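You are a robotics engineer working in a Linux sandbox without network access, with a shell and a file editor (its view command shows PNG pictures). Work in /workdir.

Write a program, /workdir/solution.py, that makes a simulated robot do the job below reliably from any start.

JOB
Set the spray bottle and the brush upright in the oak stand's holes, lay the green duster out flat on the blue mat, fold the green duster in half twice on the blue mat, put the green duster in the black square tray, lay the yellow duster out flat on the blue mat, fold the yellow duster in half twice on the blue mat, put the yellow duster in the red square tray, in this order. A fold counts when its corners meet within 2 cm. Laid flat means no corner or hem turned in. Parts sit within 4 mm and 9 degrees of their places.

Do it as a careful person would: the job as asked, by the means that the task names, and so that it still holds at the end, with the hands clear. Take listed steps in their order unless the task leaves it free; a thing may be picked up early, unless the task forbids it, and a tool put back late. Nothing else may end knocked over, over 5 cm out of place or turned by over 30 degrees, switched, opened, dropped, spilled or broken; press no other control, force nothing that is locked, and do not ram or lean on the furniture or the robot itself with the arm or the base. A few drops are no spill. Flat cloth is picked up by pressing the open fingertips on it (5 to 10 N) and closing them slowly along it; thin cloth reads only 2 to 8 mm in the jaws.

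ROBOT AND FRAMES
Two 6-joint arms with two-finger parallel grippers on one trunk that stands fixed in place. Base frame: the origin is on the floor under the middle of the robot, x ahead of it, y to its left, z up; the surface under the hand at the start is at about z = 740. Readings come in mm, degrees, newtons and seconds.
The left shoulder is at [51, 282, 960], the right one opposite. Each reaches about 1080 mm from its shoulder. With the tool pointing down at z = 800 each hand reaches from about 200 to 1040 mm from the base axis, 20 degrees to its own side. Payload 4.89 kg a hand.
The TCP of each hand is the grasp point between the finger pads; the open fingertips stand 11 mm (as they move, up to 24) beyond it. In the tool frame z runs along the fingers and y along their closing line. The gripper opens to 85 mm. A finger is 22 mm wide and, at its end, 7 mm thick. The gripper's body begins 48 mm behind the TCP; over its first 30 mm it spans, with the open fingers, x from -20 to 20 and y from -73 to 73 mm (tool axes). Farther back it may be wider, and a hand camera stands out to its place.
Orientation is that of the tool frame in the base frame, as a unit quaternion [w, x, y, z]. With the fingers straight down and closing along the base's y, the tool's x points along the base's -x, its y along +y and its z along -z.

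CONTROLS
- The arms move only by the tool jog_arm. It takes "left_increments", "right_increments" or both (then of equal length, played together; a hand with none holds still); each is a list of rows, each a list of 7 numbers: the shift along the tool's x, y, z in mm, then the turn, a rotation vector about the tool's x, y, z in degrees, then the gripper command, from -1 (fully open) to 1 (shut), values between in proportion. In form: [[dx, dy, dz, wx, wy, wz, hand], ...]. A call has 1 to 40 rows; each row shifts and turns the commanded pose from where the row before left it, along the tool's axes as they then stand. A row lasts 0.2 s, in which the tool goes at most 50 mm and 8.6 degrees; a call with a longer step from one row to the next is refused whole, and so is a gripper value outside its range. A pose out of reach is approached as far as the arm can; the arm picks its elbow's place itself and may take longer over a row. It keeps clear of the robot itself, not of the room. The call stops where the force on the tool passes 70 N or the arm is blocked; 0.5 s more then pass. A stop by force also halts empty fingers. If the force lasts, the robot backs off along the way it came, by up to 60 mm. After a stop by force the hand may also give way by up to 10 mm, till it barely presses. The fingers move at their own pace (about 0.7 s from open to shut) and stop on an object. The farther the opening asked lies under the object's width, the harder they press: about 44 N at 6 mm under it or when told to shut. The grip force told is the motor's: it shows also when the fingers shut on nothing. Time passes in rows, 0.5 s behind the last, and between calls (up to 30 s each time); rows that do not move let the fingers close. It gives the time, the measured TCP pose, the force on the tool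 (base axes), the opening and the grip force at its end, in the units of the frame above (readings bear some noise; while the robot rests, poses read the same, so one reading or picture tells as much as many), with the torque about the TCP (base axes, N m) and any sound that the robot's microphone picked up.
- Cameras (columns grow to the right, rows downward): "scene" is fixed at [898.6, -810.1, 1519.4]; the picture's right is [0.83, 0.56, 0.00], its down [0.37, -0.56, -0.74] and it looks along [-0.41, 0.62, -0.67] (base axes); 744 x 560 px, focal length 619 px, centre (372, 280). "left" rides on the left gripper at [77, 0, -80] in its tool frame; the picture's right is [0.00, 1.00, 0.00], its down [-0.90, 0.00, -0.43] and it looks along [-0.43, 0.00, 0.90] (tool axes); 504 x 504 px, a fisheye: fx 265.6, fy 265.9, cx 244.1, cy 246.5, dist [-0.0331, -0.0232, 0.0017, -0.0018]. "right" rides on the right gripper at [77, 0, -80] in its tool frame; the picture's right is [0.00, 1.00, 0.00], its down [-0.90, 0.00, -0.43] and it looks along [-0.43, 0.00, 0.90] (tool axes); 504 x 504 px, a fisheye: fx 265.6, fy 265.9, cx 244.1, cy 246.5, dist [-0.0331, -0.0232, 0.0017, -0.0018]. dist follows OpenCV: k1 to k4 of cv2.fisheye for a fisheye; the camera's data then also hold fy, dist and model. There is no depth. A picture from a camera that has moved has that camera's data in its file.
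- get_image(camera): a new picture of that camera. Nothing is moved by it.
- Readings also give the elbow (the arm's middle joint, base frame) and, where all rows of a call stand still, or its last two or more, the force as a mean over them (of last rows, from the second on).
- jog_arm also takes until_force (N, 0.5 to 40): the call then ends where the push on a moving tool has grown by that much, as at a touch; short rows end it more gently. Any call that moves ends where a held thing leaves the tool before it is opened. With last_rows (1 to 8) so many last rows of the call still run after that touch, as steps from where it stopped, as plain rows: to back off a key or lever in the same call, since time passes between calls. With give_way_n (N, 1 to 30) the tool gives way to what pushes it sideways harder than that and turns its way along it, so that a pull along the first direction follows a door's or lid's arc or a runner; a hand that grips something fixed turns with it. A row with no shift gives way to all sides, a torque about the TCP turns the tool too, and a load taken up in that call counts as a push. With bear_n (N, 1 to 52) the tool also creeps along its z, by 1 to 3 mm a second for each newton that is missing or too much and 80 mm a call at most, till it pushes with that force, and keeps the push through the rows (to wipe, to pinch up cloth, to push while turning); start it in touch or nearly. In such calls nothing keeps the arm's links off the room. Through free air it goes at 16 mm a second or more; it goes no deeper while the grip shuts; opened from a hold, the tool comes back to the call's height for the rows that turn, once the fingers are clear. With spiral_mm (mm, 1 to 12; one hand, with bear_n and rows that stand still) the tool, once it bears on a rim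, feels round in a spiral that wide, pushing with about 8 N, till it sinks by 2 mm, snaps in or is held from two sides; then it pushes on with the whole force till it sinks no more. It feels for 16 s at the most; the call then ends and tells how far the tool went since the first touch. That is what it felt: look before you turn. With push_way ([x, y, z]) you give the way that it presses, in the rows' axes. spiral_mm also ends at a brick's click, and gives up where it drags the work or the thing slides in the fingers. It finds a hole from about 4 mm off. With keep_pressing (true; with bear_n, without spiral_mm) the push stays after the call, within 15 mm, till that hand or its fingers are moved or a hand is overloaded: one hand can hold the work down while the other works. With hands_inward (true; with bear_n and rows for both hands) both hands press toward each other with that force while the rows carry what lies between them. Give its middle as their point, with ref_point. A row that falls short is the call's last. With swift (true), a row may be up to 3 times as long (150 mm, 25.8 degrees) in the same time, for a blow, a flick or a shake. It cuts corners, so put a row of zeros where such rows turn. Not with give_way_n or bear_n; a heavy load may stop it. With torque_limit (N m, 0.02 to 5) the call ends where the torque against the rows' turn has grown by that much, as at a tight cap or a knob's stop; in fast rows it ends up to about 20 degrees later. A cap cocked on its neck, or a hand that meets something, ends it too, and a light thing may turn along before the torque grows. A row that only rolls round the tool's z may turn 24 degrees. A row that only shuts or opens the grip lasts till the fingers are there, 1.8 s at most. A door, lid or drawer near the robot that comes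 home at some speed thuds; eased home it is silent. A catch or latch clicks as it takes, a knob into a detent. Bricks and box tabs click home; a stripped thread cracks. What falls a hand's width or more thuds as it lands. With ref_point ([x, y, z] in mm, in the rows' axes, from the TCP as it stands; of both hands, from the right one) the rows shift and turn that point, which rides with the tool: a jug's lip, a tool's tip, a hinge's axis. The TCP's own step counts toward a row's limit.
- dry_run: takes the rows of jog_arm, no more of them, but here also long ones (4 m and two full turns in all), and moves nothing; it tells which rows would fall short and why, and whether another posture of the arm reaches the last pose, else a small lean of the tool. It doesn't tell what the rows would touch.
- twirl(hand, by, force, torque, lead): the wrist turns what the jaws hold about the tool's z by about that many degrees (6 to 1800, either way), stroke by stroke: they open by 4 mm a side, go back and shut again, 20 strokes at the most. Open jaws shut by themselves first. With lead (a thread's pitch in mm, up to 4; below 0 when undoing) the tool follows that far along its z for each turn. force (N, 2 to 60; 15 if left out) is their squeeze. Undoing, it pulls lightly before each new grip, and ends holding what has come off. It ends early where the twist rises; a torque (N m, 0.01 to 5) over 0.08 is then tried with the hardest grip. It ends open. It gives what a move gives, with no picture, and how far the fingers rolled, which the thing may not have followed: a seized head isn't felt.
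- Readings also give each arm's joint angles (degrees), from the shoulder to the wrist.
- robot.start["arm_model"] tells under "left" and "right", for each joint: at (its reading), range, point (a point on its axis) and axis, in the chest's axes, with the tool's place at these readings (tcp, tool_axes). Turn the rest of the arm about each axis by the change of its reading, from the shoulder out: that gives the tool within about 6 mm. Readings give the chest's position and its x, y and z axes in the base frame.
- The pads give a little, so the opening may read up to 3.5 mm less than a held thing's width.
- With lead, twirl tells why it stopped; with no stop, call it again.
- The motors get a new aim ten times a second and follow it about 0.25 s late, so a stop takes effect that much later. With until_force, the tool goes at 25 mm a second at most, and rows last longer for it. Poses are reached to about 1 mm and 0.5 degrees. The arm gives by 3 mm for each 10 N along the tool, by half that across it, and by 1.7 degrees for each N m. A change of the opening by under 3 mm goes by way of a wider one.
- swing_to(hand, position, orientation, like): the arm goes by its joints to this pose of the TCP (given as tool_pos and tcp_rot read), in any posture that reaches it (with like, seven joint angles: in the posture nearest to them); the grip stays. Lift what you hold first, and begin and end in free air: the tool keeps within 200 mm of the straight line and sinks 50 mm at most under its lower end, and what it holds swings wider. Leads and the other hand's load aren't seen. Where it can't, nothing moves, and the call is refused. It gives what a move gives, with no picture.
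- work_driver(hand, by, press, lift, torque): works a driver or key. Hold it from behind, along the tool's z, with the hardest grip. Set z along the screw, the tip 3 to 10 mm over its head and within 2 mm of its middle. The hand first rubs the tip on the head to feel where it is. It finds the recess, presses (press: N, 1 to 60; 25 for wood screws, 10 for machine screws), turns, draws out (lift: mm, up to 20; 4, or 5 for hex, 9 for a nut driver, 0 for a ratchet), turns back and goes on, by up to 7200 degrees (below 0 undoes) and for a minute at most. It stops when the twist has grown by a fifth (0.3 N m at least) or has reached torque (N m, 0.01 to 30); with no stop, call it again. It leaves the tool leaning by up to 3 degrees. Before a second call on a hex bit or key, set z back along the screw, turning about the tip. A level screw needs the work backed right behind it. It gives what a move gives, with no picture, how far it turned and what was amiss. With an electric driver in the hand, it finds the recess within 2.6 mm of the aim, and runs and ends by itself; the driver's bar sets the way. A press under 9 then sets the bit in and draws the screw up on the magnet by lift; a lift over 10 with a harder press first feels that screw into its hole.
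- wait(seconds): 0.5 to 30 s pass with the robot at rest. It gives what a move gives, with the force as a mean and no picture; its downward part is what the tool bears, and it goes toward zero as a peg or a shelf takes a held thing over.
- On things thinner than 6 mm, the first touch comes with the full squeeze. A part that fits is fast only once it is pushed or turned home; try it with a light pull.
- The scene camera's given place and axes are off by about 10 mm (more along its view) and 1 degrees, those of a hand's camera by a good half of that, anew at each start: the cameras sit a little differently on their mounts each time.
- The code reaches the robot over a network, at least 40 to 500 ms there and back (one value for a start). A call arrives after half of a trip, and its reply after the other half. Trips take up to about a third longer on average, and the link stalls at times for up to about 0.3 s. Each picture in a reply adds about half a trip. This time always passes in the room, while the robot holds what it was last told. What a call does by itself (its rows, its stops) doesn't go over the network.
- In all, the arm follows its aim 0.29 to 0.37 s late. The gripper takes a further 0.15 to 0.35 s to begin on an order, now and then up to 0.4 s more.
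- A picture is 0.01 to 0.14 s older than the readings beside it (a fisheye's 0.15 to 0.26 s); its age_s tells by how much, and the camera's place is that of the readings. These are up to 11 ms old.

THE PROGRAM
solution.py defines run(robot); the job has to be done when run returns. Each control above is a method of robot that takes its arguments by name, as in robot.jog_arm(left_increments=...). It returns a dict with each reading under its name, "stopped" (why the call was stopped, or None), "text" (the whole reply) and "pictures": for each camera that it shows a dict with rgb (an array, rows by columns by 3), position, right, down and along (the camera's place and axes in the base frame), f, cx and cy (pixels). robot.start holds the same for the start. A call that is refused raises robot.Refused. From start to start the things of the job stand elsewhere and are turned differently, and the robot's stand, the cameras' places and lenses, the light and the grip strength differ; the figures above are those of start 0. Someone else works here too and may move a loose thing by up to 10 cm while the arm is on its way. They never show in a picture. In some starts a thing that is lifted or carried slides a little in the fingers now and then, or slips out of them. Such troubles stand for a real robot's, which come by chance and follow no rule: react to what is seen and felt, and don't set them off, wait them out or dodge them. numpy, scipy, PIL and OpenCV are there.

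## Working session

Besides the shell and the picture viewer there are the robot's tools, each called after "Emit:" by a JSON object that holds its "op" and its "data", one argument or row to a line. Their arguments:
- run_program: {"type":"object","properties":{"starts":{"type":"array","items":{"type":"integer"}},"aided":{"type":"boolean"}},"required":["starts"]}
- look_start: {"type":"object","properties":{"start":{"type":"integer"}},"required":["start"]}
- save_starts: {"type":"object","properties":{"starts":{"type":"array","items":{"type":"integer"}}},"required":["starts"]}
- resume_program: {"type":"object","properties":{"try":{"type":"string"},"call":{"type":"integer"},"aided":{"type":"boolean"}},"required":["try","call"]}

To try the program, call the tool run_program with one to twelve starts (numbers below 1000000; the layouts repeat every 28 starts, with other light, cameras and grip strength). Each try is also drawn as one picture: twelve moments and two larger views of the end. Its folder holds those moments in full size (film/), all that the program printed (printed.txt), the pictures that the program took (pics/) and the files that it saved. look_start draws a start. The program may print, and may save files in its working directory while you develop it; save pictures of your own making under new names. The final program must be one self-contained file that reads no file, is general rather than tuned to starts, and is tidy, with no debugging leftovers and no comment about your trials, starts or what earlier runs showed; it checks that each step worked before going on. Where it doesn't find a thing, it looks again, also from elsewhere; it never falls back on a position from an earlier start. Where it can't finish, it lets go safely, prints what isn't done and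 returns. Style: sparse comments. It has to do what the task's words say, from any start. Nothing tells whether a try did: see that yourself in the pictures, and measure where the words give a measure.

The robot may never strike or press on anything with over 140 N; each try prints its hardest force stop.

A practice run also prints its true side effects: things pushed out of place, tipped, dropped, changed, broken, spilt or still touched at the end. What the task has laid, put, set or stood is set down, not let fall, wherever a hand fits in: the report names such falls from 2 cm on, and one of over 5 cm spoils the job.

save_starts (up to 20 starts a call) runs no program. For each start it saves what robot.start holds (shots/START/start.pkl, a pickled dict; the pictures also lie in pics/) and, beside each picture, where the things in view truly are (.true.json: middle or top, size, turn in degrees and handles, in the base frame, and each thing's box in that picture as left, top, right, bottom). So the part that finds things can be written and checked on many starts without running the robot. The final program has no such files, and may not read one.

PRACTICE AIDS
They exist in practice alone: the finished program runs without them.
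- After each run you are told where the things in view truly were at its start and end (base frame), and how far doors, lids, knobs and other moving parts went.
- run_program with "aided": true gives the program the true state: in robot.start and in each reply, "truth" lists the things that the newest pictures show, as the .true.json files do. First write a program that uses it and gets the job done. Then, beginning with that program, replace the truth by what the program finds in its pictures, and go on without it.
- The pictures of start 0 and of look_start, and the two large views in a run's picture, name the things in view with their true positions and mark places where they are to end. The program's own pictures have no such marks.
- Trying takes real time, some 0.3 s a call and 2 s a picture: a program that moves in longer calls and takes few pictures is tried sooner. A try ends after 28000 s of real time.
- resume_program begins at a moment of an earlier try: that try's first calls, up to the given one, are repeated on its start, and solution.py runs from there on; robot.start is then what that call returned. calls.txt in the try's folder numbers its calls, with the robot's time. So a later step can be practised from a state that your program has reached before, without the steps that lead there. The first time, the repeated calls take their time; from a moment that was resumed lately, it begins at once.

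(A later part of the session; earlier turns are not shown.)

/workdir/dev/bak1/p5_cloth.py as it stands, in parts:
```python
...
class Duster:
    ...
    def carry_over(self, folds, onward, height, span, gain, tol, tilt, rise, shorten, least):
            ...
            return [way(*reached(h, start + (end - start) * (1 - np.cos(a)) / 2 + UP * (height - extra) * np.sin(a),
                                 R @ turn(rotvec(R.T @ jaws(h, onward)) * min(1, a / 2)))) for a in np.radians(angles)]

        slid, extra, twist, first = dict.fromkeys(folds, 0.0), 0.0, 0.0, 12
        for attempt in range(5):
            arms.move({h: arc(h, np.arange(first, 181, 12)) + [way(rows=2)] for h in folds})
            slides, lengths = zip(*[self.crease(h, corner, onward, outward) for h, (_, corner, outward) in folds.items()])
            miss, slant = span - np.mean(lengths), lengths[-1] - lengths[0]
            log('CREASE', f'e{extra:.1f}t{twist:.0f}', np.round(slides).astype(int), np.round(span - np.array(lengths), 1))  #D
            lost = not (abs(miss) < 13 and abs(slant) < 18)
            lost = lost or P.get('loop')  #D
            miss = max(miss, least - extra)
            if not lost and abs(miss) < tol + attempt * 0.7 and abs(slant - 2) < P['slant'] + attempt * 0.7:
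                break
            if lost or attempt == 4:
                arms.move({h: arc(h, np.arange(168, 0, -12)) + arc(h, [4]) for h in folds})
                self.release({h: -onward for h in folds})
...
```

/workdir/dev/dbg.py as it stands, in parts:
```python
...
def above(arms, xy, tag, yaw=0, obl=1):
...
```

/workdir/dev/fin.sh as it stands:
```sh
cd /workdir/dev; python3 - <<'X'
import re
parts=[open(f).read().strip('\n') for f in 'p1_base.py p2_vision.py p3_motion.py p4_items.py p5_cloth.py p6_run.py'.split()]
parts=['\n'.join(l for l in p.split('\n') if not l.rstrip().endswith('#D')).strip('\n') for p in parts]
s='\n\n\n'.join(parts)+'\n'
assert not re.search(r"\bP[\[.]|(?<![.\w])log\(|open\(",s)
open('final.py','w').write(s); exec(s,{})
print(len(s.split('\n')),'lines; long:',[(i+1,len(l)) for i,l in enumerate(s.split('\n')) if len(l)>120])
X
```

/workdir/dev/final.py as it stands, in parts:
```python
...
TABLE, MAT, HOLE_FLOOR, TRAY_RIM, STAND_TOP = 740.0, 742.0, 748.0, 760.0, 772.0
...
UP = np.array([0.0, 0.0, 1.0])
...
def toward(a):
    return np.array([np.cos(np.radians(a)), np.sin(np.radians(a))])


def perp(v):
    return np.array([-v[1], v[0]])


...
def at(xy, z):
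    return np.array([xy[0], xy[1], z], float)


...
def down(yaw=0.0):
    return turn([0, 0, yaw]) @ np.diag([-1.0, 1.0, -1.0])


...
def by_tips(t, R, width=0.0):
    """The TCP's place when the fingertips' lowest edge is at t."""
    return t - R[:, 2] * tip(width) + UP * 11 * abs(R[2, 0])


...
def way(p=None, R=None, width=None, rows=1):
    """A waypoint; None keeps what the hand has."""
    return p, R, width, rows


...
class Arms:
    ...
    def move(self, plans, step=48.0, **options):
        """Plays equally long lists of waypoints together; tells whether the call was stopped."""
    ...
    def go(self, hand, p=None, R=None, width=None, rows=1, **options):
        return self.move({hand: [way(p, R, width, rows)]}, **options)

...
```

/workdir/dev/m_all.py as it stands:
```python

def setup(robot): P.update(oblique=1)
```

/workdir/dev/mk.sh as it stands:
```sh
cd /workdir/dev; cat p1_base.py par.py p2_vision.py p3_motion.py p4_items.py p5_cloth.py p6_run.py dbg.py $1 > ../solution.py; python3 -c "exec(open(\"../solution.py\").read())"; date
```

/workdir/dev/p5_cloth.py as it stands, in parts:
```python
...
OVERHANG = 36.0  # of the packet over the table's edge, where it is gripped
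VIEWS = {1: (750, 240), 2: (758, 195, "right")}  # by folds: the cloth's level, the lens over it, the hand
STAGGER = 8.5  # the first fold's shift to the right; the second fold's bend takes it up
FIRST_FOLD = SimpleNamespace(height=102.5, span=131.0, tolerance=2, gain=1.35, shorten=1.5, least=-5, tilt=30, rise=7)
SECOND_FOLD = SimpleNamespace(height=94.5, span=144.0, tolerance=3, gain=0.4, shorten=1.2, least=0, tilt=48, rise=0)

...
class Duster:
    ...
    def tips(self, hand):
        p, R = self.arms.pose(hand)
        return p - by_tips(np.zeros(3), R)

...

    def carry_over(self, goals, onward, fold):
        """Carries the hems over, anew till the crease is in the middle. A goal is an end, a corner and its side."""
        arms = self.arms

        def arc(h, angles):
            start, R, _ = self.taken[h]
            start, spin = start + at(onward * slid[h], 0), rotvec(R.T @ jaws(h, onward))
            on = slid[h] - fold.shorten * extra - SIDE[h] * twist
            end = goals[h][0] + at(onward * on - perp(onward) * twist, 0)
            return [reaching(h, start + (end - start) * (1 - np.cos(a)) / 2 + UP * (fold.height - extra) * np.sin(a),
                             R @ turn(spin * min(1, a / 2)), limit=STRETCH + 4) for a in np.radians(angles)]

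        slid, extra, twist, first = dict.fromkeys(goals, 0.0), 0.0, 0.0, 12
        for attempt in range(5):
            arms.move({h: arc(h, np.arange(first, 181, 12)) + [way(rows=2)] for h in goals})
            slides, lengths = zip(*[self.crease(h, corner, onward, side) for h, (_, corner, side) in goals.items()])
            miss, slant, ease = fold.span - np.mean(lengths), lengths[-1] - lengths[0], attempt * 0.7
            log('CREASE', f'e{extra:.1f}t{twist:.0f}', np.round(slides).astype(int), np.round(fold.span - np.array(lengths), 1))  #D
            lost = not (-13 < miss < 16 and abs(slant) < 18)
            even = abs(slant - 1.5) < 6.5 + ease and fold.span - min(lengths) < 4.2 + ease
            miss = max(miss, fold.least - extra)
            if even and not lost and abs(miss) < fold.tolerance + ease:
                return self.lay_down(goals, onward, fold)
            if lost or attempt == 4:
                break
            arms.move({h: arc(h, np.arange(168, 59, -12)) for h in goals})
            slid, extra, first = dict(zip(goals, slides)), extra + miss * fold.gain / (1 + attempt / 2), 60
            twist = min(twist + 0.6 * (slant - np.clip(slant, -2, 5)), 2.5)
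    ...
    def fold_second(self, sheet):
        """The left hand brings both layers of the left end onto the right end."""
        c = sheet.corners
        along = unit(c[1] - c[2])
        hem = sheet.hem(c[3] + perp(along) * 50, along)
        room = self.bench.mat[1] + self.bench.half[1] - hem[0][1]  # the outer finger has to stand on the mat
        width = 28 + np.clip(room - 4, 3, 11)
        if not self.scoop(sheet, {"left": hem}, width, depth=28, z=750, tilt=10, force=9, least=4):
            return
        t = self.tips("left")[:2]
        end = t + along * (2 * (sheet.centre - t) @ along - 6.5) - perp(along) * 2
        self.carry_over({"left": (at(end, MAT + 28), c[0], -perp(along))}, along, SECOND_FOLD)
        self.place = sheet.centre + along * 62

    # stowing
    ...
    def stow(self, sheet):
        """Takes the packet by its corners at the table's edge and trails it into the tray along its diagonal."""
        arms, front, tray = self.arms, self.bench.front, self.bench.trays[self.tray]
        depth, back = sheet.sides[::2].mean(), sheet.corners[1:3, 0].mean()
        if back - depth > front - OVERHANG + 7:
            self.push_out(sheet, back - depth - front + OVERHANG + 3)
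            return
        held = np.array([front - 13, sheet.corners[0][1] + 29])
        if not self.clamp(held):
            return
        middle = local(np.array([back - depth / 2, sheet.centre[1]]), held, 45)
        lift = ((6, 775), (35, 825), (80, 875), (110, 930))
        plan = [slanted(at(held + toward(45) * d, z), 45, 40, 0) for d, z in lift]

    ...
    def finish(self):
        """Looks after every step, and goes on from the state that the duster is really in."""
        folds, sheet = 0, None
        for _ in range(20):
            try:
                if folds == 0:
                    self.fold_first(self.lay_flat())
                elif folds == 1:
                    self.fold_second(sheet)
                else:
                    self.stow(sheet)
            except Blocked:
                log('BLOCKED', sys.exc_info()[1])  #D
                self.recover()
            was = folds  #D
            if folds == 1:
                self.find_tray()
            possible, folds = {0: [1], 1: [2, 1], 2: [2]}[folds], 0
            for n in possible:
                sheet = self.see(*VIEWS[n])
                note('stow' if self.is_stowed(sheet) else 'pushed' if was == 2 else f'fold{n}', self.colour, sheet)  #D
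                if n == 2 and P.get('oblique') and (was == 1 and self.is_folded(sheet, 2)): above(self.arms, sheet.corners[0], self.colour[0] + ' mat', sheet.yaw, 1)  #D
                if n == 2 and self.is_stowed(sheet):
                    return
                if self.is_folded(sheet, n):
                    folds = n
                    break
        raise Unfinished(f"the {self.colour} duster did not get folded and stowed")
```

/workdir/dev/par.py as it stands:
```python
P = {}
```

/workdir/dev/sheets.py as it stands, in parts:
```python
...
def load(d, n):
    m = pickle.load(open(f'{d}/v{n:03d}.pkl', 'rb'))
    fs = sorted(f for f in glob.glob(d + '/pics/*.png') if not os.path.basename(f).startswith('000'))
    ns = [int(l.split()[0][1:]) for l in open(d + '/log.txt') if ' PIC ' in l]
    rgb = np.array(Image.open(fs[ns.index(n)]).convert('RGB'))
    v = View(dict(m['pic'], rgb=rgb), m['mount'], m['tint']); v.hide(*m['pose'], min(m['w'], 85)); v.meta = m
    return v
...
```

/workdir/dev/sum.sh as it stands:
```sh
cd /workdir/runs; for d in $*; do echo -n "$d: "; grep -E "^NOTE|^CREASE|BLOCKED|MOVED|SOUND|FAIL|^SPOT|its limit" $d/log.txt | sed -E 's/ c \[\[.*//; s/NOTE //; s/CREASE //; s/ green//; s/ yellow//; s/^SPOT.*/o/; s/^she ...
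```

View /workdir/v/m.png

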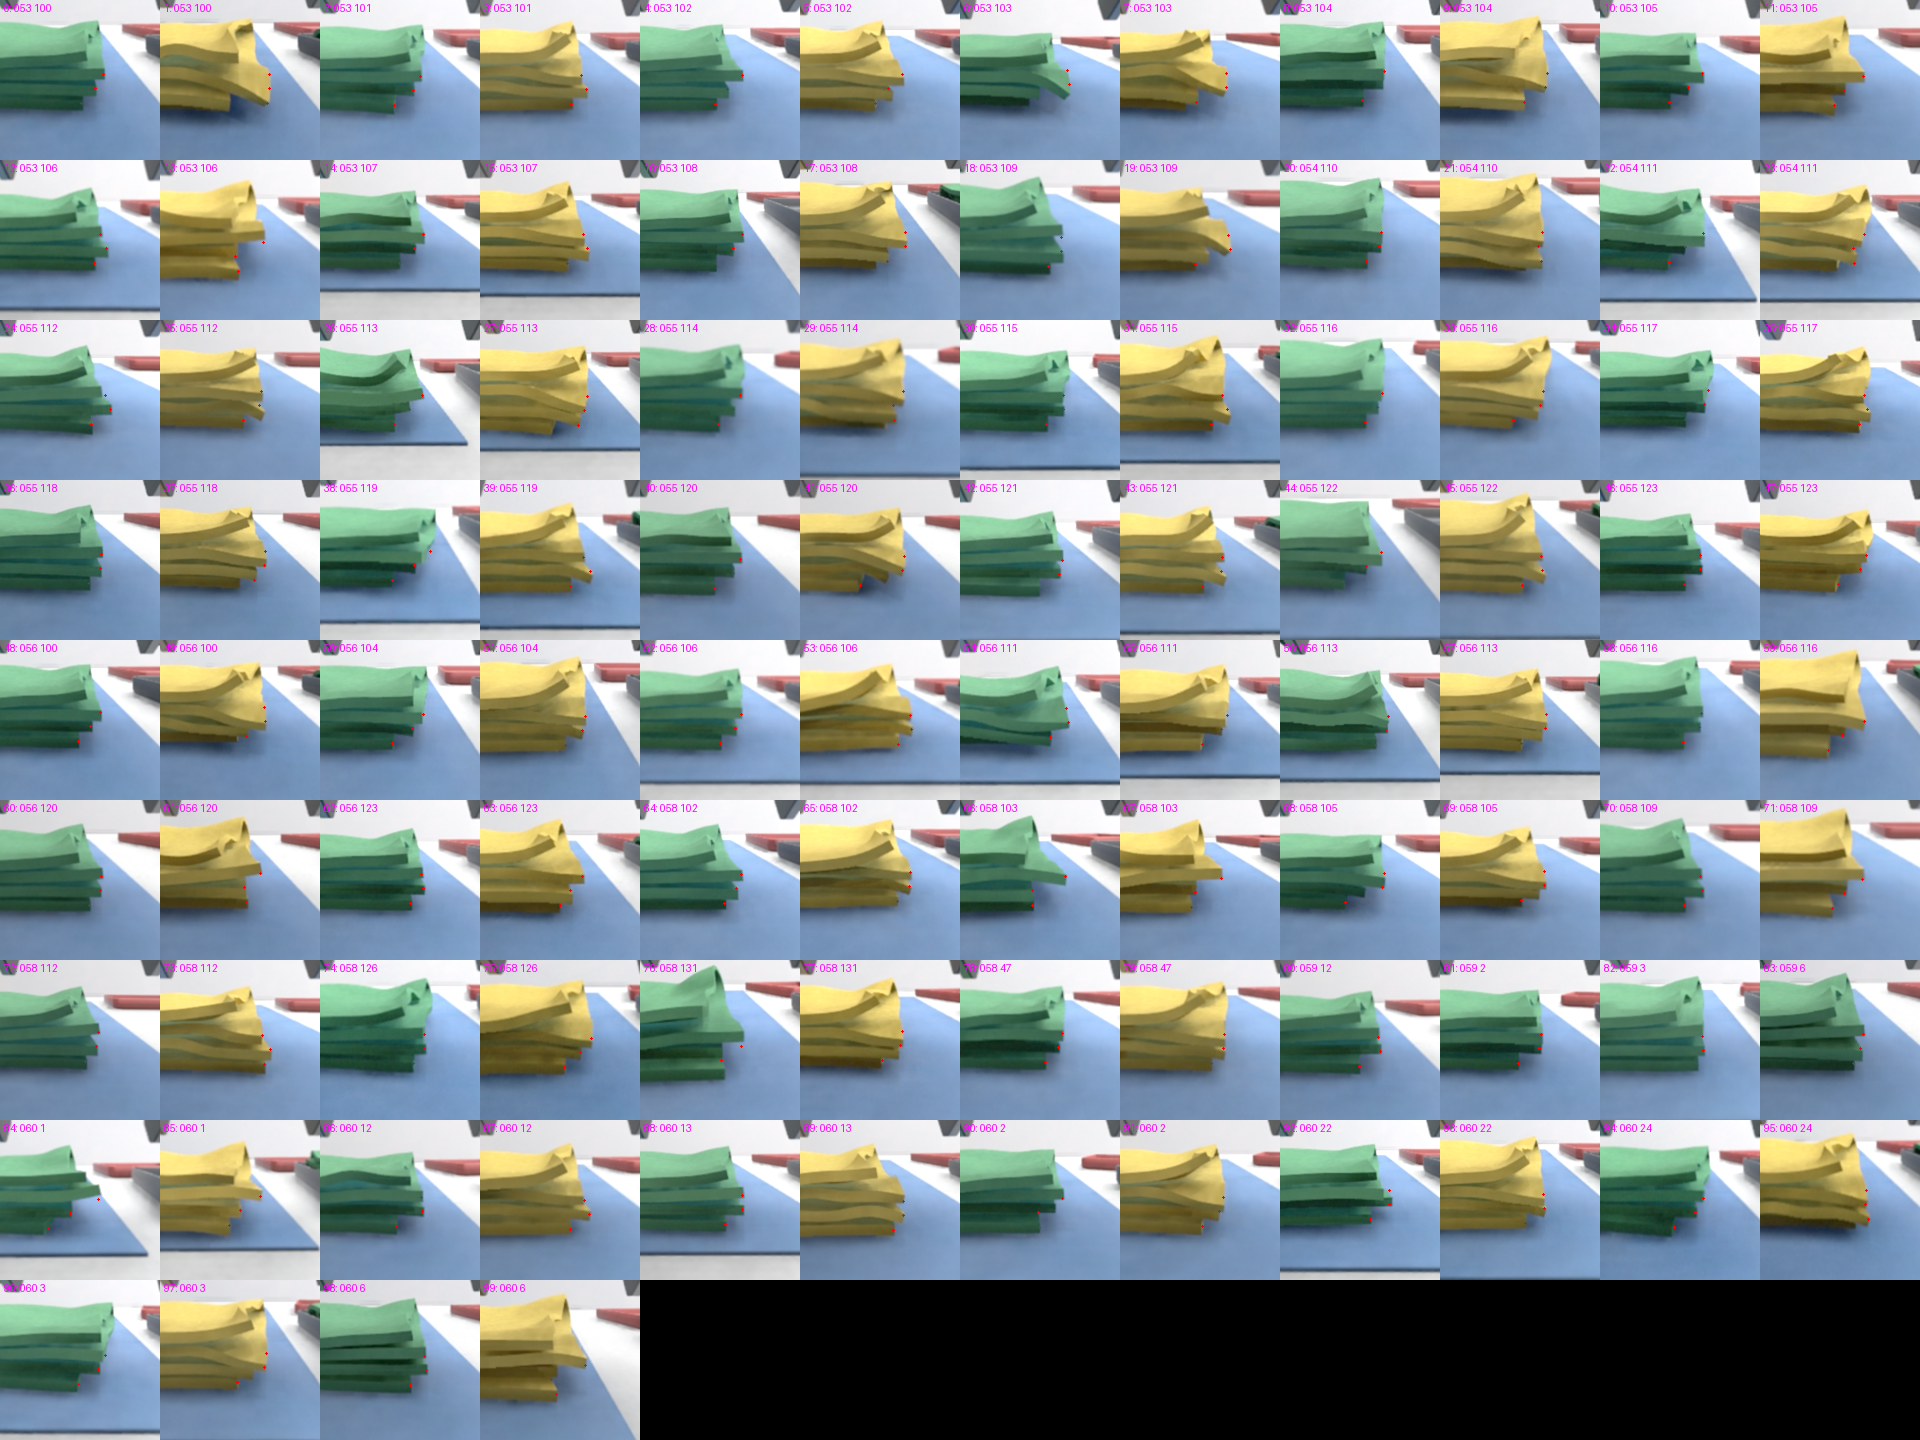

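```bash
cd /workdir/dev; cat > low2.py <<'X'
import numpy as np, itertools
np.set_printoptions(precision=1,suppress=True,linewidth=220)
A=np.nan_to_num(np.load('low.npy'))
for i,(a,b) in {1:(8,16),6:(8,16),7:(8,12),19:(6,14),27:(11,14),41:(10,17),49:(6,11),23:(7,11),37:(6,11),29:(6,9),54:(3,8),68:(9,16)}.items(): A[i,3:6]=a,b,b-a
names='run start y L21 L31 L32 ext mid Lfar Lnear sh1 s3 miss slide e lean pinch sh2 sh0'.split()
for k in (3,4,5):
    print(names[k],np.percentile(A[:,k],[0,5,25,50,75,95,100]),'sd',A[:,k].std().round(1),{n:round(float(np.corrcoef(A[:,k],A[:,i])[0,1]),2) for i,n in enumerate(names) if i>5 or i==2})
    best=[]
    for r in (1,2,3,4):
        o=[]
        for c in itertools.combinations([2]+list(range(6,17))+[18],r):
            X=np.c_[A[:,c]-A[:,c].mean(0),np.ones(len(A))]; w=np.linalg.lstsq(X,A[:,k],rcond=None)[0]; o.append(((A[:,k]-X@w).std().round(2),[(names[i],round(float(x),2)) for i,x in zip(c,w)]))
        print('  ',min(o))
print(names); print(A.mean(0)); print(A.std(0)); print(A[np.argsort(-A[:,4])[:12]]); print(A[np.argsort(A[:,4])[:6]])
X
python3 low2.py
```

```text
L21 [-2.  -0.8  4.8  6.4  7.7  9.7 11. ] sd 2.8 {'y': -0.03, 'ext': 0.51, 'mid': 0.21, 'Lfar': -0.03, 'Lnear': -0.1, 'sh1': 0.4, 's3': 0.3, 'miss': 0.09, 'slide': 0.0, 'e': -0.25, 'lean': -0.12, 'pinch': -0.03, 'sh2': -0.03, 'sh0': -0.22}
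   (np.float64(2.4), [('ext', 0.58)])
   (np.float64(2.07), [('ext', 0.88), ('Lnear', -0.72)])
   (np.float64(1.96), [('ext', 0.9), ('Lnear', -0.56), ('sh0', -0.34)])
   (np.float64(1.9), [('ext', 0.8), ('mid', -0.97), ('Lnear', -0.8), ('sh1', 0.69)])
L31 [-0.8  2.4  5.9  8.9 11.1 15.3 20.1] sd 3.9 {'y': -0.01, 'ext': 0.29, 'mid': -0.18, 'Lfar': 0.23, 'Lnear': 0.01, 'sh1': -0.08, 's3': 0.01, 'miss': 0.28, 'slide': 0.13, 'e': -0.45, 'lean': -0.16, 'pinch': -0.09, 'sh2': 0.24, 'sh0': 0.18}
   (np.float64(3.45), [('e', -1.07)])
   (np.float64(3.23), [('mid', -1.1), ('e', -1.28)])
   (np.float64(3.11), [('mid', -1.04), ('miss', 0.47), ('e', -1.23)])
   (np.float64(2.93), [('ext', 0.47), ('mid', -1.25), ('miss', 0.58), ('e', -1.02)])
L32 [-3.3 -2.   0.   1.6  5.   9.7 13.7] sd 3.7 {'y': 0.01, 'ext': -0.09, 'mid': -0.35, 'Lfar': 0.27, 'Lnear': 0.08, 'sh1': -0.39, 's3': -0.22, 'miss': 0.23, 'slide': 0.13, 'e': -0.28, 'lean': -0.08, 'pinch': -0.07, 'sh2': 0.28, 'sh0': 0.35}
   (np.float64(3.38), [('sh1', -0.68)])
   (np.float64(3.07), [('sh1', -0.85), ('e', -0.9)])
   (np.float64(2.94), [('sh1', -0.81), ('e', -0.72), ('sh0', 0.42)])
   (np.float64(2.71), [('Lfar', 0.42), ('sh1', -0.77), ('s3', -0.41), ('e', -0.87)])
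['run', 'start', 'y', 'L21', 'L31', 'L32', 'ext', 'mid', 'Lfar', 'Lnear', 'sh1', 's3', 'miss', 'slide', 'e', 'lean', 'pinch', 'sh2', 'sh0']
[ 56.2  90.    0.5   6.    8.7   2.8 264.1   4.4 256.  258.9   9.3 259.4   0.1  -2.8   1.4   0.3   7.6  -9.5  -2.9]
[ 2.4 42.   0.5  2.8  3.9  3.7  2.5  1.1  3.2  2.   2.1  3.1  1.9  2.3  1.6  0.1  0.7  2.1  2.2]
[[ 60.    1.    0.    8.9  20.1  11.2 267.   -0.9 259.5 257.5  -2.2 262.   -1.1  -3.    1.5   0.1   7.8  -0.   -1. ]
 [ 55.  120.    1.   10.   17.    7.  264.    4.7 249.6 257.   11.2 255.2   2.1   0.    0.    0.3   6.6 -12.2  -3.5]
 [ 53.  103.    0.    8.   16.    8.  262.4   3.5 259.4 259.9   9.1 258.1   3.2  -1.    1.5   0.3   6.9  -7.2  -1.7]
 [ 53.  100.    1.    8.   16.    8.  264.    3.2 258.5 258.5   6.6 262.5   2.1  -5.    0.    0.4   6.8  -8.5  -6. ]
 [ 58.  105.    0.    9.   16.    7.  267.1   4.3 259.1 261.5  10.9 259.    2.2  -3.    0.    0.4   8.4  -6.1  -0.6]
 [ 55.  119.    0.    8.9  15.3   6.4 266.6   4.8 258.  261.   11.9 257.5   1.6  -1.    0.    0.2   7.7  -7.1  -3. ]
 [ 55.  122.    0.    9.3  15.3   6.  265.    5.5 260.  258.   11.3 258.    3.   -2.    0.    0.2   7.2  -9.1  -3. ]
 [ 56.  116.    1.    5.6  14.5   8.9 264.2   5.5 259.  259.   11.  257.6  -1.1  -3.    0.    0.3   8.4  -8.7   1.5]
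 [ 55.  113.    1.   11.   14.    3.  266.5   4.5 253.6 257.6  11.5 258.1   0.2  -1.    0.    0.3   8.  -10.1  -4. ]
 [ 53.  109.    1.    6.   14.    8.  263.    4.8 257.  258.5   9.9 260.    2.1  -4.    1.2   0.4   7.3 -11.   -7.5]
 [ 54.  111.    0.    6.4  13.7   7.2 263.1   3.9 256.6 257.1   6.6 257.6   0.8  -2.    0.    0.    7.7  -6.5   1.1]
 [ 53.  105.    0.    7.6  13.3   5.6 267.1   5.  255.  261.   11.6 259.5   0.8  -2.    0.    0.4   7.9  -8.1  -3. ]]
[[ 58.  112.    1.    2.4  -0.8  -3.3 263.7   6.9 253.8 257.   10.6 261.3  -2.9  -5.    2.4   0.5   8.2 -11.5  -5. ]
 [ 60.   24.    1.   -1.2  -0.8   0.4 261.3   5.2 254.6 259.2   9.5 257.6  -0.5  -3.    3.5   0.2   8.3  -8.   -2.5]
 [ 54.  110.    1.   -1.2   0.4   1.6 262.    3.9 253.5 257.5   8.5 255.   -2.   -3.    0.    0.4   8.2 -10.5  -5. ]
 [ 55.  117.    1.    3.2   2.   -1.2 260.3   3.4 252.5 258.5   7.5 257.   -1.   -4.    3.7   0.3   7.4 -10.5  -7. ]
 [ 59.    3.    0.    2.4   2.   -0.4 261.    3.9 258.5 260.    8.6 257.3  -1.3  -4.    4.    0.4   7.5  -8.5  -1.5]
 [ 53.  106.    0.    4.8   2.4  -2.4 263.2   4.7 256.1 259.5  10.6 258.5  -1.4  -5.    3.2   0.6   7.2 -10.   -1.1]]
```

```bash
cd /workdir/dev; python3 - <<'X'
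s=open('p5_cloth.py').read()
def rep(a,b):
    global s
    assert s.count(a)==1,(s.count(a),a); s=s.replace(a,b)
rep('STAGGER = 8.5  #','STAGGER = 8.0  #')
rep("SECOND_FOLD = SimpleNamespace(height=94.5, span=144.0, tolerance=3, gain=0.4,","SECOND_FOLD = SimpleNamespace(height=94.0, span=144.7, tolerance=2.3, gain=0.4,")
rep("def carry_over(self, goals, onward, fold):","def carry_over(self, goals, onward, fold, longer=0.0):")
rep("slid, extra, twist, first = dict.fromkeys(goals, 0.0), 0.0, 0.0, 12","slid, extra, twist, first, span = dict.fromkeys(goals, 0.0), 0.0, 0.0, 12, fold.span + longer")
rep("miss, slant, ease = fold.span - np","miss, slant, ease = span - np")
rep("np.round(fold.span - np","np.round(span - np")
rep("and fold.span - min(lengths)","and span - min(lengths)")
rep('''        t = self.tips("left")[:2]
        end = t + along * (2 * (sheet.centre - t) @ along - 6.5) - perp(along) * 2
        self.carry_over({"left": (at(end, MAT + 28), c[0], -perp(along))}, along, SECOND_FOLD)
        self.place = sheet.centre + along * 62
''','''        t, skew = self.tips("left")[:2], np.clip(0.4 * (7 - sheet.shear), 0, 4)
        end = t + along * (2 * (sheet.centre - t) @ along - 7 - skew) - perp(along) * 2
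        self.carry_over({"left": (at(end, MAT + 28), c[0], -perp(along))}, along, SECOND_FOLD, skew)
        self.place = sheet.centre + along * 62

    def pat(self, sheet):
        """Flattens the top hem where it was pinched."""
        arms, R, along = self.arms, down(sheet.yaw), toward(sheet.yaw)
        spot = sheet.corners[0] + along * 48 + perp(along) * 17
        arms.move({"right": [way(by_tips(at(spot, z), R), R, 0, rows) for z, rows in ((830, 1), (790, 1), (764, 5))]})
        arms.move({"right": [way(rows=8)]}, bear_n=10)
        arms.go("right", arms.aim["right"][0] + UP * 60, rows=6)
''')
rep('''        if back - depth > front - OVERHANG + 7:
''','''        if back - depth > front:
            self.pat(sheet)
            if P.get('oblique'): above(self.arms, sheet.corners[0], self.colour[0] + ' mat', sheet.yaw, 1)  #D
        if back - depth > front - OVERHANG + 7:
''')
import re
s='\n'.join(l for l in s.split('\n') if not l.strip().startswith("if n == 2 and P.get('oblique')"))
open('p5_cloth.py','w').write(s)
X
sh fin.sh; sh mk.sh m_all.py; sed -n '/def push_out/,/def clamp/p' p5_cloth.py
```

```text
1460 lines; long: []
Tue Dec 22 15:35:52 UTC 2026
    def push_out(self, sheet, by):
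        """Pushes the packet from behind, toward the table's front edge."""
        arms, R, y = self.arms, down(), sheet.centre[1]
        start, end = sheet.rim[:, 0].max() + 22, sheet.corners[1:3, 0].mean() + 11 - by

        def fingers(x, z):
            return way(by_tips(at([x, y], z), R, 80), R, 80)

        arms.move({"right": [fingers(start, 860), fingers(start, 815), way(rows=2)]})
        if self.was_moved(sheet, arms.look("right"), sheet.corners[1], 758):
            return
        arms.move({"right": [fingers(start, 772), way(rows=2)]})
        if not arms.move({"right": [fingers(start, MAT + 4)]}, step=5, until_force=5):
            arms.move({"right": [fingers(start, MAT + 4), fingers(end, MAT + 4), fingers(end + 12, MAT + 8)]}, step=8)
            self.place = sheet.centre - [by, 0]

    def clamp(self, held):
```

Emit:
{"op": "run_program", "data": {
  "starts": [141,153,163,139,159,137,150,156,148,162]
}}

```text
start 141: the program ran to its end; ended at 966 s after 427 calls; force stops 0; side effects: none; picture: runs/061_start141/film.png
truly, at the start (base frame, mm): oak stand middle [843.0, -395.0, 756.0], turned -157.0 degrees; spray bottle middle [712.0, -357.0, 790.0], turned 68.0 degrees; dusting brush middle [867.0, -310.0, 780.0], turned -89.0 degrees; green duster middle [713.0, 480.0, 751.0]; blue mat top [835.0, 95.0, 742.0], turned -90.0 degrees; duster tray black top [724.0, -200.0, 744.0], turned -100.0 degrees; yellow duster middle [1002.0, 448.0, 753.0]; duster tray red top [944.0, -188.0, 744.0], turned -87.0 degrees; square tray middle [724.0, -200.0, 750.0], turned -100.0 degrees
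truly, at the end (base frame, mm): oak stand middle [843.0, -395.0, 756.0], turned -157.0 degrees; spray bottle middle [864.0, -385.0, 798.0], turned 15.0 degrees; dusting brush middle [817.0, -405.0, 788.0], turned -126.0 degrees; green duster middle [722.0, -188.0, 757.0]; blue mat top [835.0, 95.0, 742.0], turned -90.0 degrees; duster tray black top [724.0, -200.0, 744.0], turned -100.0 degrees; yellow duster middle [945.0, -180.0, 758.0]; duster tray red top [943.0, -188.0, 744.0], turned -87.0 degrees

start 153: the program ran to its end; ended at 640 s after 347 calls; force stops 0; side effects: none; picture: runs/061_start153/film.png
truly, at the start (base frame, mm): oak stand middle [979.0, -520.0, 756.0], turned 66.0 degrees; spray bottle middle [811.0, -515.0, 790.0], turned 94.0 degrees; dusting brush middle [734.0, -461.0, 780.0], turned -69.0 degrees; green duster middle [716.0, 314.0, 751.0]; blue mat top [835.0, -5.0, 742.0], turned -90.0 degrees; duster tray black top [726.0, -300.0, 744.0], turned -95.0 degrees; yellow duster middle [982.0, 350.0, 753.0]; duster tray red top [955.0, -321.0, 744.0], turned -77.0 degrees
truly, at the end (base frame, mm): oak stand middle [979.0, -520.0, 756.0], turned 66.0 degrees; spray bottle middle [969.0, -542.0, 798.0], turned 94.0 degrees; dusting brush middle [989.0, -496.0, 788.0], turned -10.0 degrees; green duster middle [725.0, -295.0, 756.0]; blue mat top [835.0, -5.0, 742.0], turned -90.0 degrees; duster tray black top [726.0, -300.0, 744.0], turned -95.0 degrees; yellow duster middle [950.0, -314.0, 757.0]; duster tray red top [955.0, -321.0, 744.0], turned -77.0 degrees

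start 163: the program ran to its end; ended at 642 s after 303 calls; force stops 0; side effects: none; picture: runs/061_start163/film.png
truly, at the start (base frame, mm): oak stand middle [743.0, -518.0, 756.0], turned 179.0 degrees; spray bottle middle [854.0, -437.0, 790.0], turned -143.0 degrees; dusting brush middle [701.0, -449.0, 780.0], turned -20.0 degrees; green duster middle [734.0, 358.0, 751.0]; blue mat top [835.0, -5.0, 742.0], turned -90.0 degrees; duster tray black top [723.0, -304.0, 744.0], turned -84.0 degrees; yellow duster middle [1023.0, 313.0, 753.0]; duster tray red top [965.0, -291.0, 744.0], turned -83.0 degrees; square tray middle [723.0, -304.0, 750.0], turned -84.0 degrees
truly, at the end (base frame, mm): oak stand middle [743.0, -518.0, 756.0], turned 179.0 degrees; spray bottle middle [768.0, -518.0, 798.0], turned -150.0 degrees; dusting brush middle [716.0, -518.0, 788.0], turned -26.0 degrees; green duster middle [722.0, -298.0, 756.0]; blue mat top [835.0, -5.0, 742.0], turned -90.0 degrees; duster tray black top [723.0, -304.0, 744.0], turned -84.0 degrees; yellow duster middle [962.0, -285.0, 759.0]; duster tray red top [965.0, -291.0, 744.0], turned -83.0 degrees

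start 139: the program ran to its end; ended at 669 s after 319 calls; force stops 0; side effects: none; picture: runs/061_start139/film.png
truly, at the start (base frame, mm): oak stand middle [846.0, -409.0, 756.0], turned -70.0 degrees; spray bottle middle [648.0, -394.0, 790.0], turned 148.0 degrees; dusting brush middle [974.0, -321.0, 780.0], turned 155.0 degrees; green duster middle [672.0, 471.0, 751.0]; blue mat top [785.0, 95.0, 742.0], turned -90.0 degrees; duster tray black top [671.0, -189.0, 744.0], turned -87.0 degrees; yellow duster middle [928.0, 435.0, 753.0]; duster tray red top [890.0, -180.0, 744.0], turned -88.0 degrees
truly, at the end (base frame, mm): oak stand middle [846.0, -409.0, 756.0], turned -70.0 degrees; spray bottle middle [838.0, -387.0, 798.0], turned 148.0 degrees; dusting brush middle [857.0, -436.0, 788.0], turned 78.0 degrees; green duster middle [675.0, -187.0, 760.0]; blue mat top [785.0, 95.0, 742.0], turned -90.0 degrees; duster tray black top [671.0, -189.0, 744.0], turned -87.0 degrees; yellow duster middle [890.0, -174.0, 757.0]; duster tray red top [890.0, -180.0, 744.0], turned -88.0 degrees

start 159: the program ran to its end; ended at 641 s after 341 calls; force stops 0; side effects: none; picture: runs/061_start159/film.png
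truly, at the start (base frame, mm): oak stand middle [754.0, -482.0, 756.0], turned -30.0 degrees; spray bottle middle [534.0, -422.0, 790.0], turned 38.0 degrees; dusting brush middle [641.0, -522.0, 780.0], turned -132.0 degrees; green duster middle [520.0, 391.0, 751.0]; blue mat top [635.0, -5.0, 742.0], turned -90.0 degrees; duster tray black top [540.0, -290.0, 744.0], turned -91.0 degrees; yellow duster middle [814.0, 320.0, 753.0]; duster tray red top [812.0, -287.0, 744.0], turned -70.0 degrees; square tray middle [812.0, -287.0, 750.0], turned -70.0 degrees; square tray middle [540.0, -290.0, 750.0], turned -91.0 degrees
truly, at the end (base frame, mm): oak stand middle [754.0, -482.0, 756.0], turned -30.0 degrees; spray bottle middle [733.0, -470.0, 798.0], turned 34.0 degrees; dusting brush middle [779.0, -495.0, 788.0], turned -148.0 degrees; green duster middle [543.0, -290.0, 757.0]; blue mat top [635.0, -5.0, 742.0], turned -90.0 degrees; duster tray black top [540.0, -290.0, 744.0], turned -91.0 degrees; yellow duster middle [807.0, -280.0, 757.0]; duster tray red top [812.0, -287.0, 744.0], turned -70.0 degrees; square tray middle [540.0, -290.0, 750.0], turned -91.0 degrees

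start 137: the program ran to its end; ended at 770 s after 355 calls; force stops 0; side effects: none; picture: runs/061_start137/film.png
truly, at the start (base frame, mm): oak stand middle [715.0, -491.0, 756.0], turned -164.0 degrees; spray bottle middle [582.0, -486.0, 790.0], turned -8.0 degrees; dusting brush middle [474.0, -509.0, 780.0], turned -72.0 degrees; green duster middle [522.0, 326.0, 751.0]; blue mat top [635.0, -5.0, 742.0], turned -90.0 degrees; duster tray black top [512.0, -329.0, 744.0], turned -87.0 degrees; yellow duster middle [815.0, 326.0, 753.0]; duster tray red top [771.0, -291.0, 744.0], turned -94.0 degrees; square tray middle [512.0, -329.0, 750.0], turned -87.0 degrees; square tray middle [771.0, -291.0, 750.0], turned -94.0 degrees
truly, at the end (base frame, mm): oak stand middle [715.0, -491.0, 756.0], turned -164.0 degrees; spray bottle middle [738.0, -484.0, 798.0], turned -6.0 degrees; dusting brush middle [688.0, -499.0, 788.0], turned -47.0 degrees; green duster middle [509.0, -325.0, 758.0]; blue mat top [635.0, -5.0, 742.0], turned -90.0 degrees; duster tray black top [512.0, -328.0, 744.0], turned -87.0 degrees; yellow duster middle [767.0, -282.0, 757.0]; duster tray red top [771.0, -291.0, 744.0], turned -94.0 degrees; square tray middle [512.0, -328.0, 750.0], turned -87.0 degrees

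start 150: the program ran to its end; ended at 617 s after 350 calls; force stops 0; side effects: none; picture: runs/061_start150/film.png
truly, at the start (base frame, mm): oak stand middle [687.0, -433.0, 756.0], turned -69.0 degrees; spray bottle middle [936.0, -482.0, 790.0], turned -53.0 degrees; dusting brush middle [867.0, -495.0, 780.0], turned 107.0 degrees; green duster middle [659.0, 361.0, 751.0]; blue mat top [785.0, 45.0, 742.0], turned -90.0 degrees; duster tray black top [654.0, -237.0, 744.0], turned -93.0 degrees; yellow duster middle [937.0, 402.0, 753.0]; duster tray red top [863.0, -284.0, 744.0], turned -78.0 degrees; square tray middle [654.0, -237.0, 750.0], turned -93.0 degrees; square tray middle [863.0, -284.0, 750.0], turned -78.0 degrees
truly, at the end (base frame, mm): oak stand middle [687.0, -433.0, 756.0], turned -69.0 degrees; spray bottle middle [679.0, -410.0, 798.0], turned -50.0 degrees; dusting brush middle [697.0, -461.0, 788.0], turned 48.0 degrees; green duster middle [653.0, -229.0, 756.0]; blue mat top [785.0, 45.0, 742.0], turned -90.0 degrees; duster tray black top [654.0, -237.0, 744.0], turned -93.0 degrees; yellow duster middle [861.0, -281.0, 757.0]; duster tray red top [863.0, -284.0, 744.0], turned -78.0 degrees

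start 156: the program ran to its end; ended at 647 s after 307 calls; force stops 0; side effects: none; picture: runs/061_start156/film.png
truly, at the start (base frame, mm): oak stand middle [777.0, -433.0, 756.0], turned -39.0 degrees; spray bottle middle [510.0, -463.0, 790.0], turned 140.0 degrees; dusting brush middle [622.0, -493.0, 780.0], turned 128.0 degrees; green duster middle [568.0, 398.0, 751.0]; blue mat top [685.0, 45.0, 742.0], turned -90.0 degrees; duster tray black top [575.0, -248.0, 744.0], turned -81.0 degrees; yellow duster middle [864.0, 416.0, 753.0]; duster tray red top [803.0, -265.0, 744.0], turned -83.0 degrees; square tray middle [575.0, -248.0, 750.0], turned -81.0 degrees; square tray middle [803.0, -265.0, 750.0], turned -83.0 degrees
truly, at the end (base frame, mm): oak stand middle [777.0, -433.0, 756.0], turned -39.0 degrees; spray bottle middle [760.0, -417.0, 798.0], turned 146.0 degrees; dusting brush middle [799.0, -450.0, 788.0], turned 103.0 degrees; green duster middle [570.0, -238.0, 757.0]; blue mat top [685.0, 45.0, 742.0], turned -90.0 degrees; duster tray black top [575.0, -248.0, 744.0], turned -81.0 degrees; yellow duster middle [798.0, -258.0, 757.0]; duster tray red top [803.0, -265.0, 744.0], turned -83.0 degrees; square tray middle [575.0, -248.0, 750.0], turned -81.0 degrees

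start 148: the program ran to its end; ended at 673 s after 353 calls; force stops 0; side effects: none; picture: runs/061_start148/film.png
truly, at the start (base frame, mm): oak stand middle [759.0, -470.0, 756.0], turned -37.0 degrees; spray bottle middle [498.0, -432.0, 790.0], turned -48.0 degrees; dusting brush middle [575.0, -466.0, 780.0], turned -79.0 degrees; green duster middle [562.0, 382.0, 751.0]; blue mat top [685.0, 45.0, 742.0], turned -90.0 degrees; duster tray black top [561.0, -276.0, 744.0], turned -94.0 degrees; yellow duster middle [854.0, 414.0, 753.0]; duster tray red top [778.0, -283.0, 744.0], turned -74.0 degrees; square tray middle [778.0, -283.0, 750.0], turned -74.0 degrees; square tray middle [561.0, -276.0, 750.0], turned -94.0 degrees
truly, at the end (base frame, mm): oak stand middle [759.0, -470.0, 756.0], turned -37.0 degrees; spray bottle middle [738.0, -456.0, 798.0], turned -49.0 degrees; dusting brush middle [781.0, -488.0, 788.0], turned -99.0 degrees; green duster middle [560.0, -273.0, 757.0]; blue mat top [685.0, 45.0, 742.0], turned -90.0 degrees; duster tray black top [561.0, -276.0, 744.0], turned -94.0 degrees; yellow duster middle [777.0, -279.0, 757.0]; duster tray red top [778.0, -283.0, 744.0], turned -74.0 degrees; square tray middle [561.0, -276.0, 750.0], turned -94.0 degrees

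start 162: the program ran to its end; ended at 581 s after 314 calls; force stops 0; side effects: none; picture: runs/061_start162/film.png
truly, at the start (base frame, mm): oak stand middle [839.0, -450.0, 756.0], turned -40.0 degrees; spray bottle middle [627.0, -520.0, 790.0], turned 153.0 degrees; dusting brush middle [623.0, -439.0, 780.0], turned 105.0 degrees; green duster middle [674.0, 345.0, 751.0]; blue mat top [785.0, -5.0, 742.0], turned -90.0 degrees; duster tray black top [666.0, -284.0, 744.0], turned -87.0 degrees; yellow duster middle [947.0, 345.0, 753.0]; duster tray red top [878.0, -289.0, 744.0], turned -90.0 degrees
truly, at the end (base frame, mm): oak stand middle [839.0, -450.0, 756.0], turned -40.0 degrees; spray bottle middle [822.0, -435.0, 798.0], turned -168.0 degrees; dusting brush middle [861.0, -469.0, 788.0], turned 74.0 degrees; green duster middle [665.0, -281.0, 758.0]; blue mat top [785.0, -5.0, 742.0], turned -90.0 degrees; duster tray black top [666.0, -284.0, 744.0], turned -87.0 degrees; yellow duster middle [879.0, -282.0, 756.0]; duster tray red top [878.0, -289.0, 744.0], turned -90.0 degrees; square tray middle [666.0, -284.0, 750.0], turned -87.0 degrees
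```

```bash
cd /workdir/dev; sh sum.sh '061*'; python3 o3.py '061*' 12
```

```text
061_start137: o;o;o;o;s;s;e0.0t0 [-11  -4] [ 5. -1.];e2.7t1 [-8 -4] [ 2.5 -5.8];fold1;e0.0t0 [-1] [-5.2];fold2;pushed;stow;s;MOVED;s;s;s;s;e0.0t0 [-5 -4] [ 2.  -2.4];fold1;e0.0t0 [-1] [7.1];e2.9t0 [-1] [2.1];fold2;pushed;stow;
061_start139: o;o;o;o;s;s;s;e0.0t0 [-4 -3] [-3.1 -3.9];e-4.7t0 [-9 -2] [ 3.4 -3.8];fold1;e0.0t0 [-11] [0.6];fold2;pushed;stow;s;s;s;e0.0t0 [-7 -5] [6.  8.9];e10.1t-1 [-4 -4] [-1.1  0.1];fold1;e0.0t0 [-4] [0.];fold2;pushed;stow;
061_start141: o;o;o;o;s;s;s;s;s;s;e0.0t0 [ 0 -3] [ 6. -1.];e3.4t1 [ 1 -3] [ 1.  -1.5];fold1;e0.0t0 [-2] [3.6];e1.5t0 [-1] [1.9];fold2;pushed;stow;s;s;s;s;s;s;e0.0t0 [-12  -3] [-2. -2.];fold1;e0.0t0 [-3] [-0.5];fold2;pushed;stow;
061_start148: o;o;o;o;s;s;e0.0t0 [-4 -3] [ 3.  -0.6];fold1;e0.0t0 [2] [1.4];fold2;pushed;stow;s;s;s;s;s;e0.0t0 [-6 -4] [ 2.8 -0.5];fold1;e0.0t0 [0] [3.7];e1.5t0 [0] [5.2];e2.9t0 [0] [4.];e3.7t0 [0] [3.1];fold2;pushed;stow;
061_start150: o;o;BLOCKED stopped in row 4 (right hand): the held thing left the tool; the commanded pose is now the measured one;o;o;o;o;s;MOVED;s;s;s;e0.0t0 [-10  -3] [ 1.4 -0.9];fold1;e0.0t0 [-2] [-2.6];fold2;pushed;stow;s;s;s;e0.0t0 [-3 -8] [ 4.3 15. ];e13.0t-5 [-3 -7] [-2.6  0.5];fold1;e0.0t0 [6] [0.5];fold2;pushed;stow;
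061_start153: o;o;o;o;s;s;e0.0t0 [-11  -4] [ 5. -3.];e1.3t2 [-4 -3] [ 0.9 -4.8];fold1;e0.0t0 [-5] [4.7];e1.9t0 [-4] [2.];fold2;pushed;stow;s;s;s;s;s;e0.0t0 [-5 -1] [ 2.  -2.5];fold1;e0.0t0 [-4] [10.3];e4.1t0 [-3] [-1.1];fold2;pushed;stow;
061_start156: o;o;o;o;s;s;e0.0t0 [-9 -3] [ 2.  -0.9];fold1;e0.0t0 [-3] [0.5];fold2;pushed;stow;s;s;s;e0.0t0 [-1 -3] [2. 1.];fold1;e0.0t0 [0] [8.8];e3.5t0 [0] [6.7];e5.3t0 [0] [2.7];fold2;pushed;stow;
061_start159: o;o;o;o;s;s;e0.0t0 [-3 -3] [ 2.2 -1. ];fold1;e0.0t0 [0] [4.4];e1.8t0 [0] [1.4];fold2;pushed;stow;s;MOVED;s;s;s;s;e0.0t0 [-4 -3] [ 3.  -1.4];fold1;e0.0t0 [-2] [7.3];e2.9t0 [-2] [-0.8];fold2;pushed;stow;
061_start162: o;o;o;o;s;s;e0.0t0 [-11  -4] [6. 0.];e4.0t1 [-4 -3] [-0.1 -7.9];e0.4t2 [-4 -4] [-0.  0.];fold1;e0.0t0 [-2] [2.7];e1.1t0 [-1] [-0.2];fold2;pushed;stow;s;s;s;e0.0t0 [-1 -3] [1.  2.1];fold1;e0.0t0 [-1] [5.3];e2.1t0 [-1] [-2.8];fold2;pushed;stow;
061_start163: o;o;o;o;s;s;e0.0t0 [-3 -3] [ 3.6 -0.5];fold1;e0.0t0 [-6] [1.6];fold2;pushed;stow;s;s;s;e0.0t0 [-3 -5] [6.  7.8];e9.3t0 [-2 -2] [-1.  2.];fold1;e0.0t0 [-5] [2.6];e1.0t0 [-4] [-0.4];fold2;pushed;stow;
```

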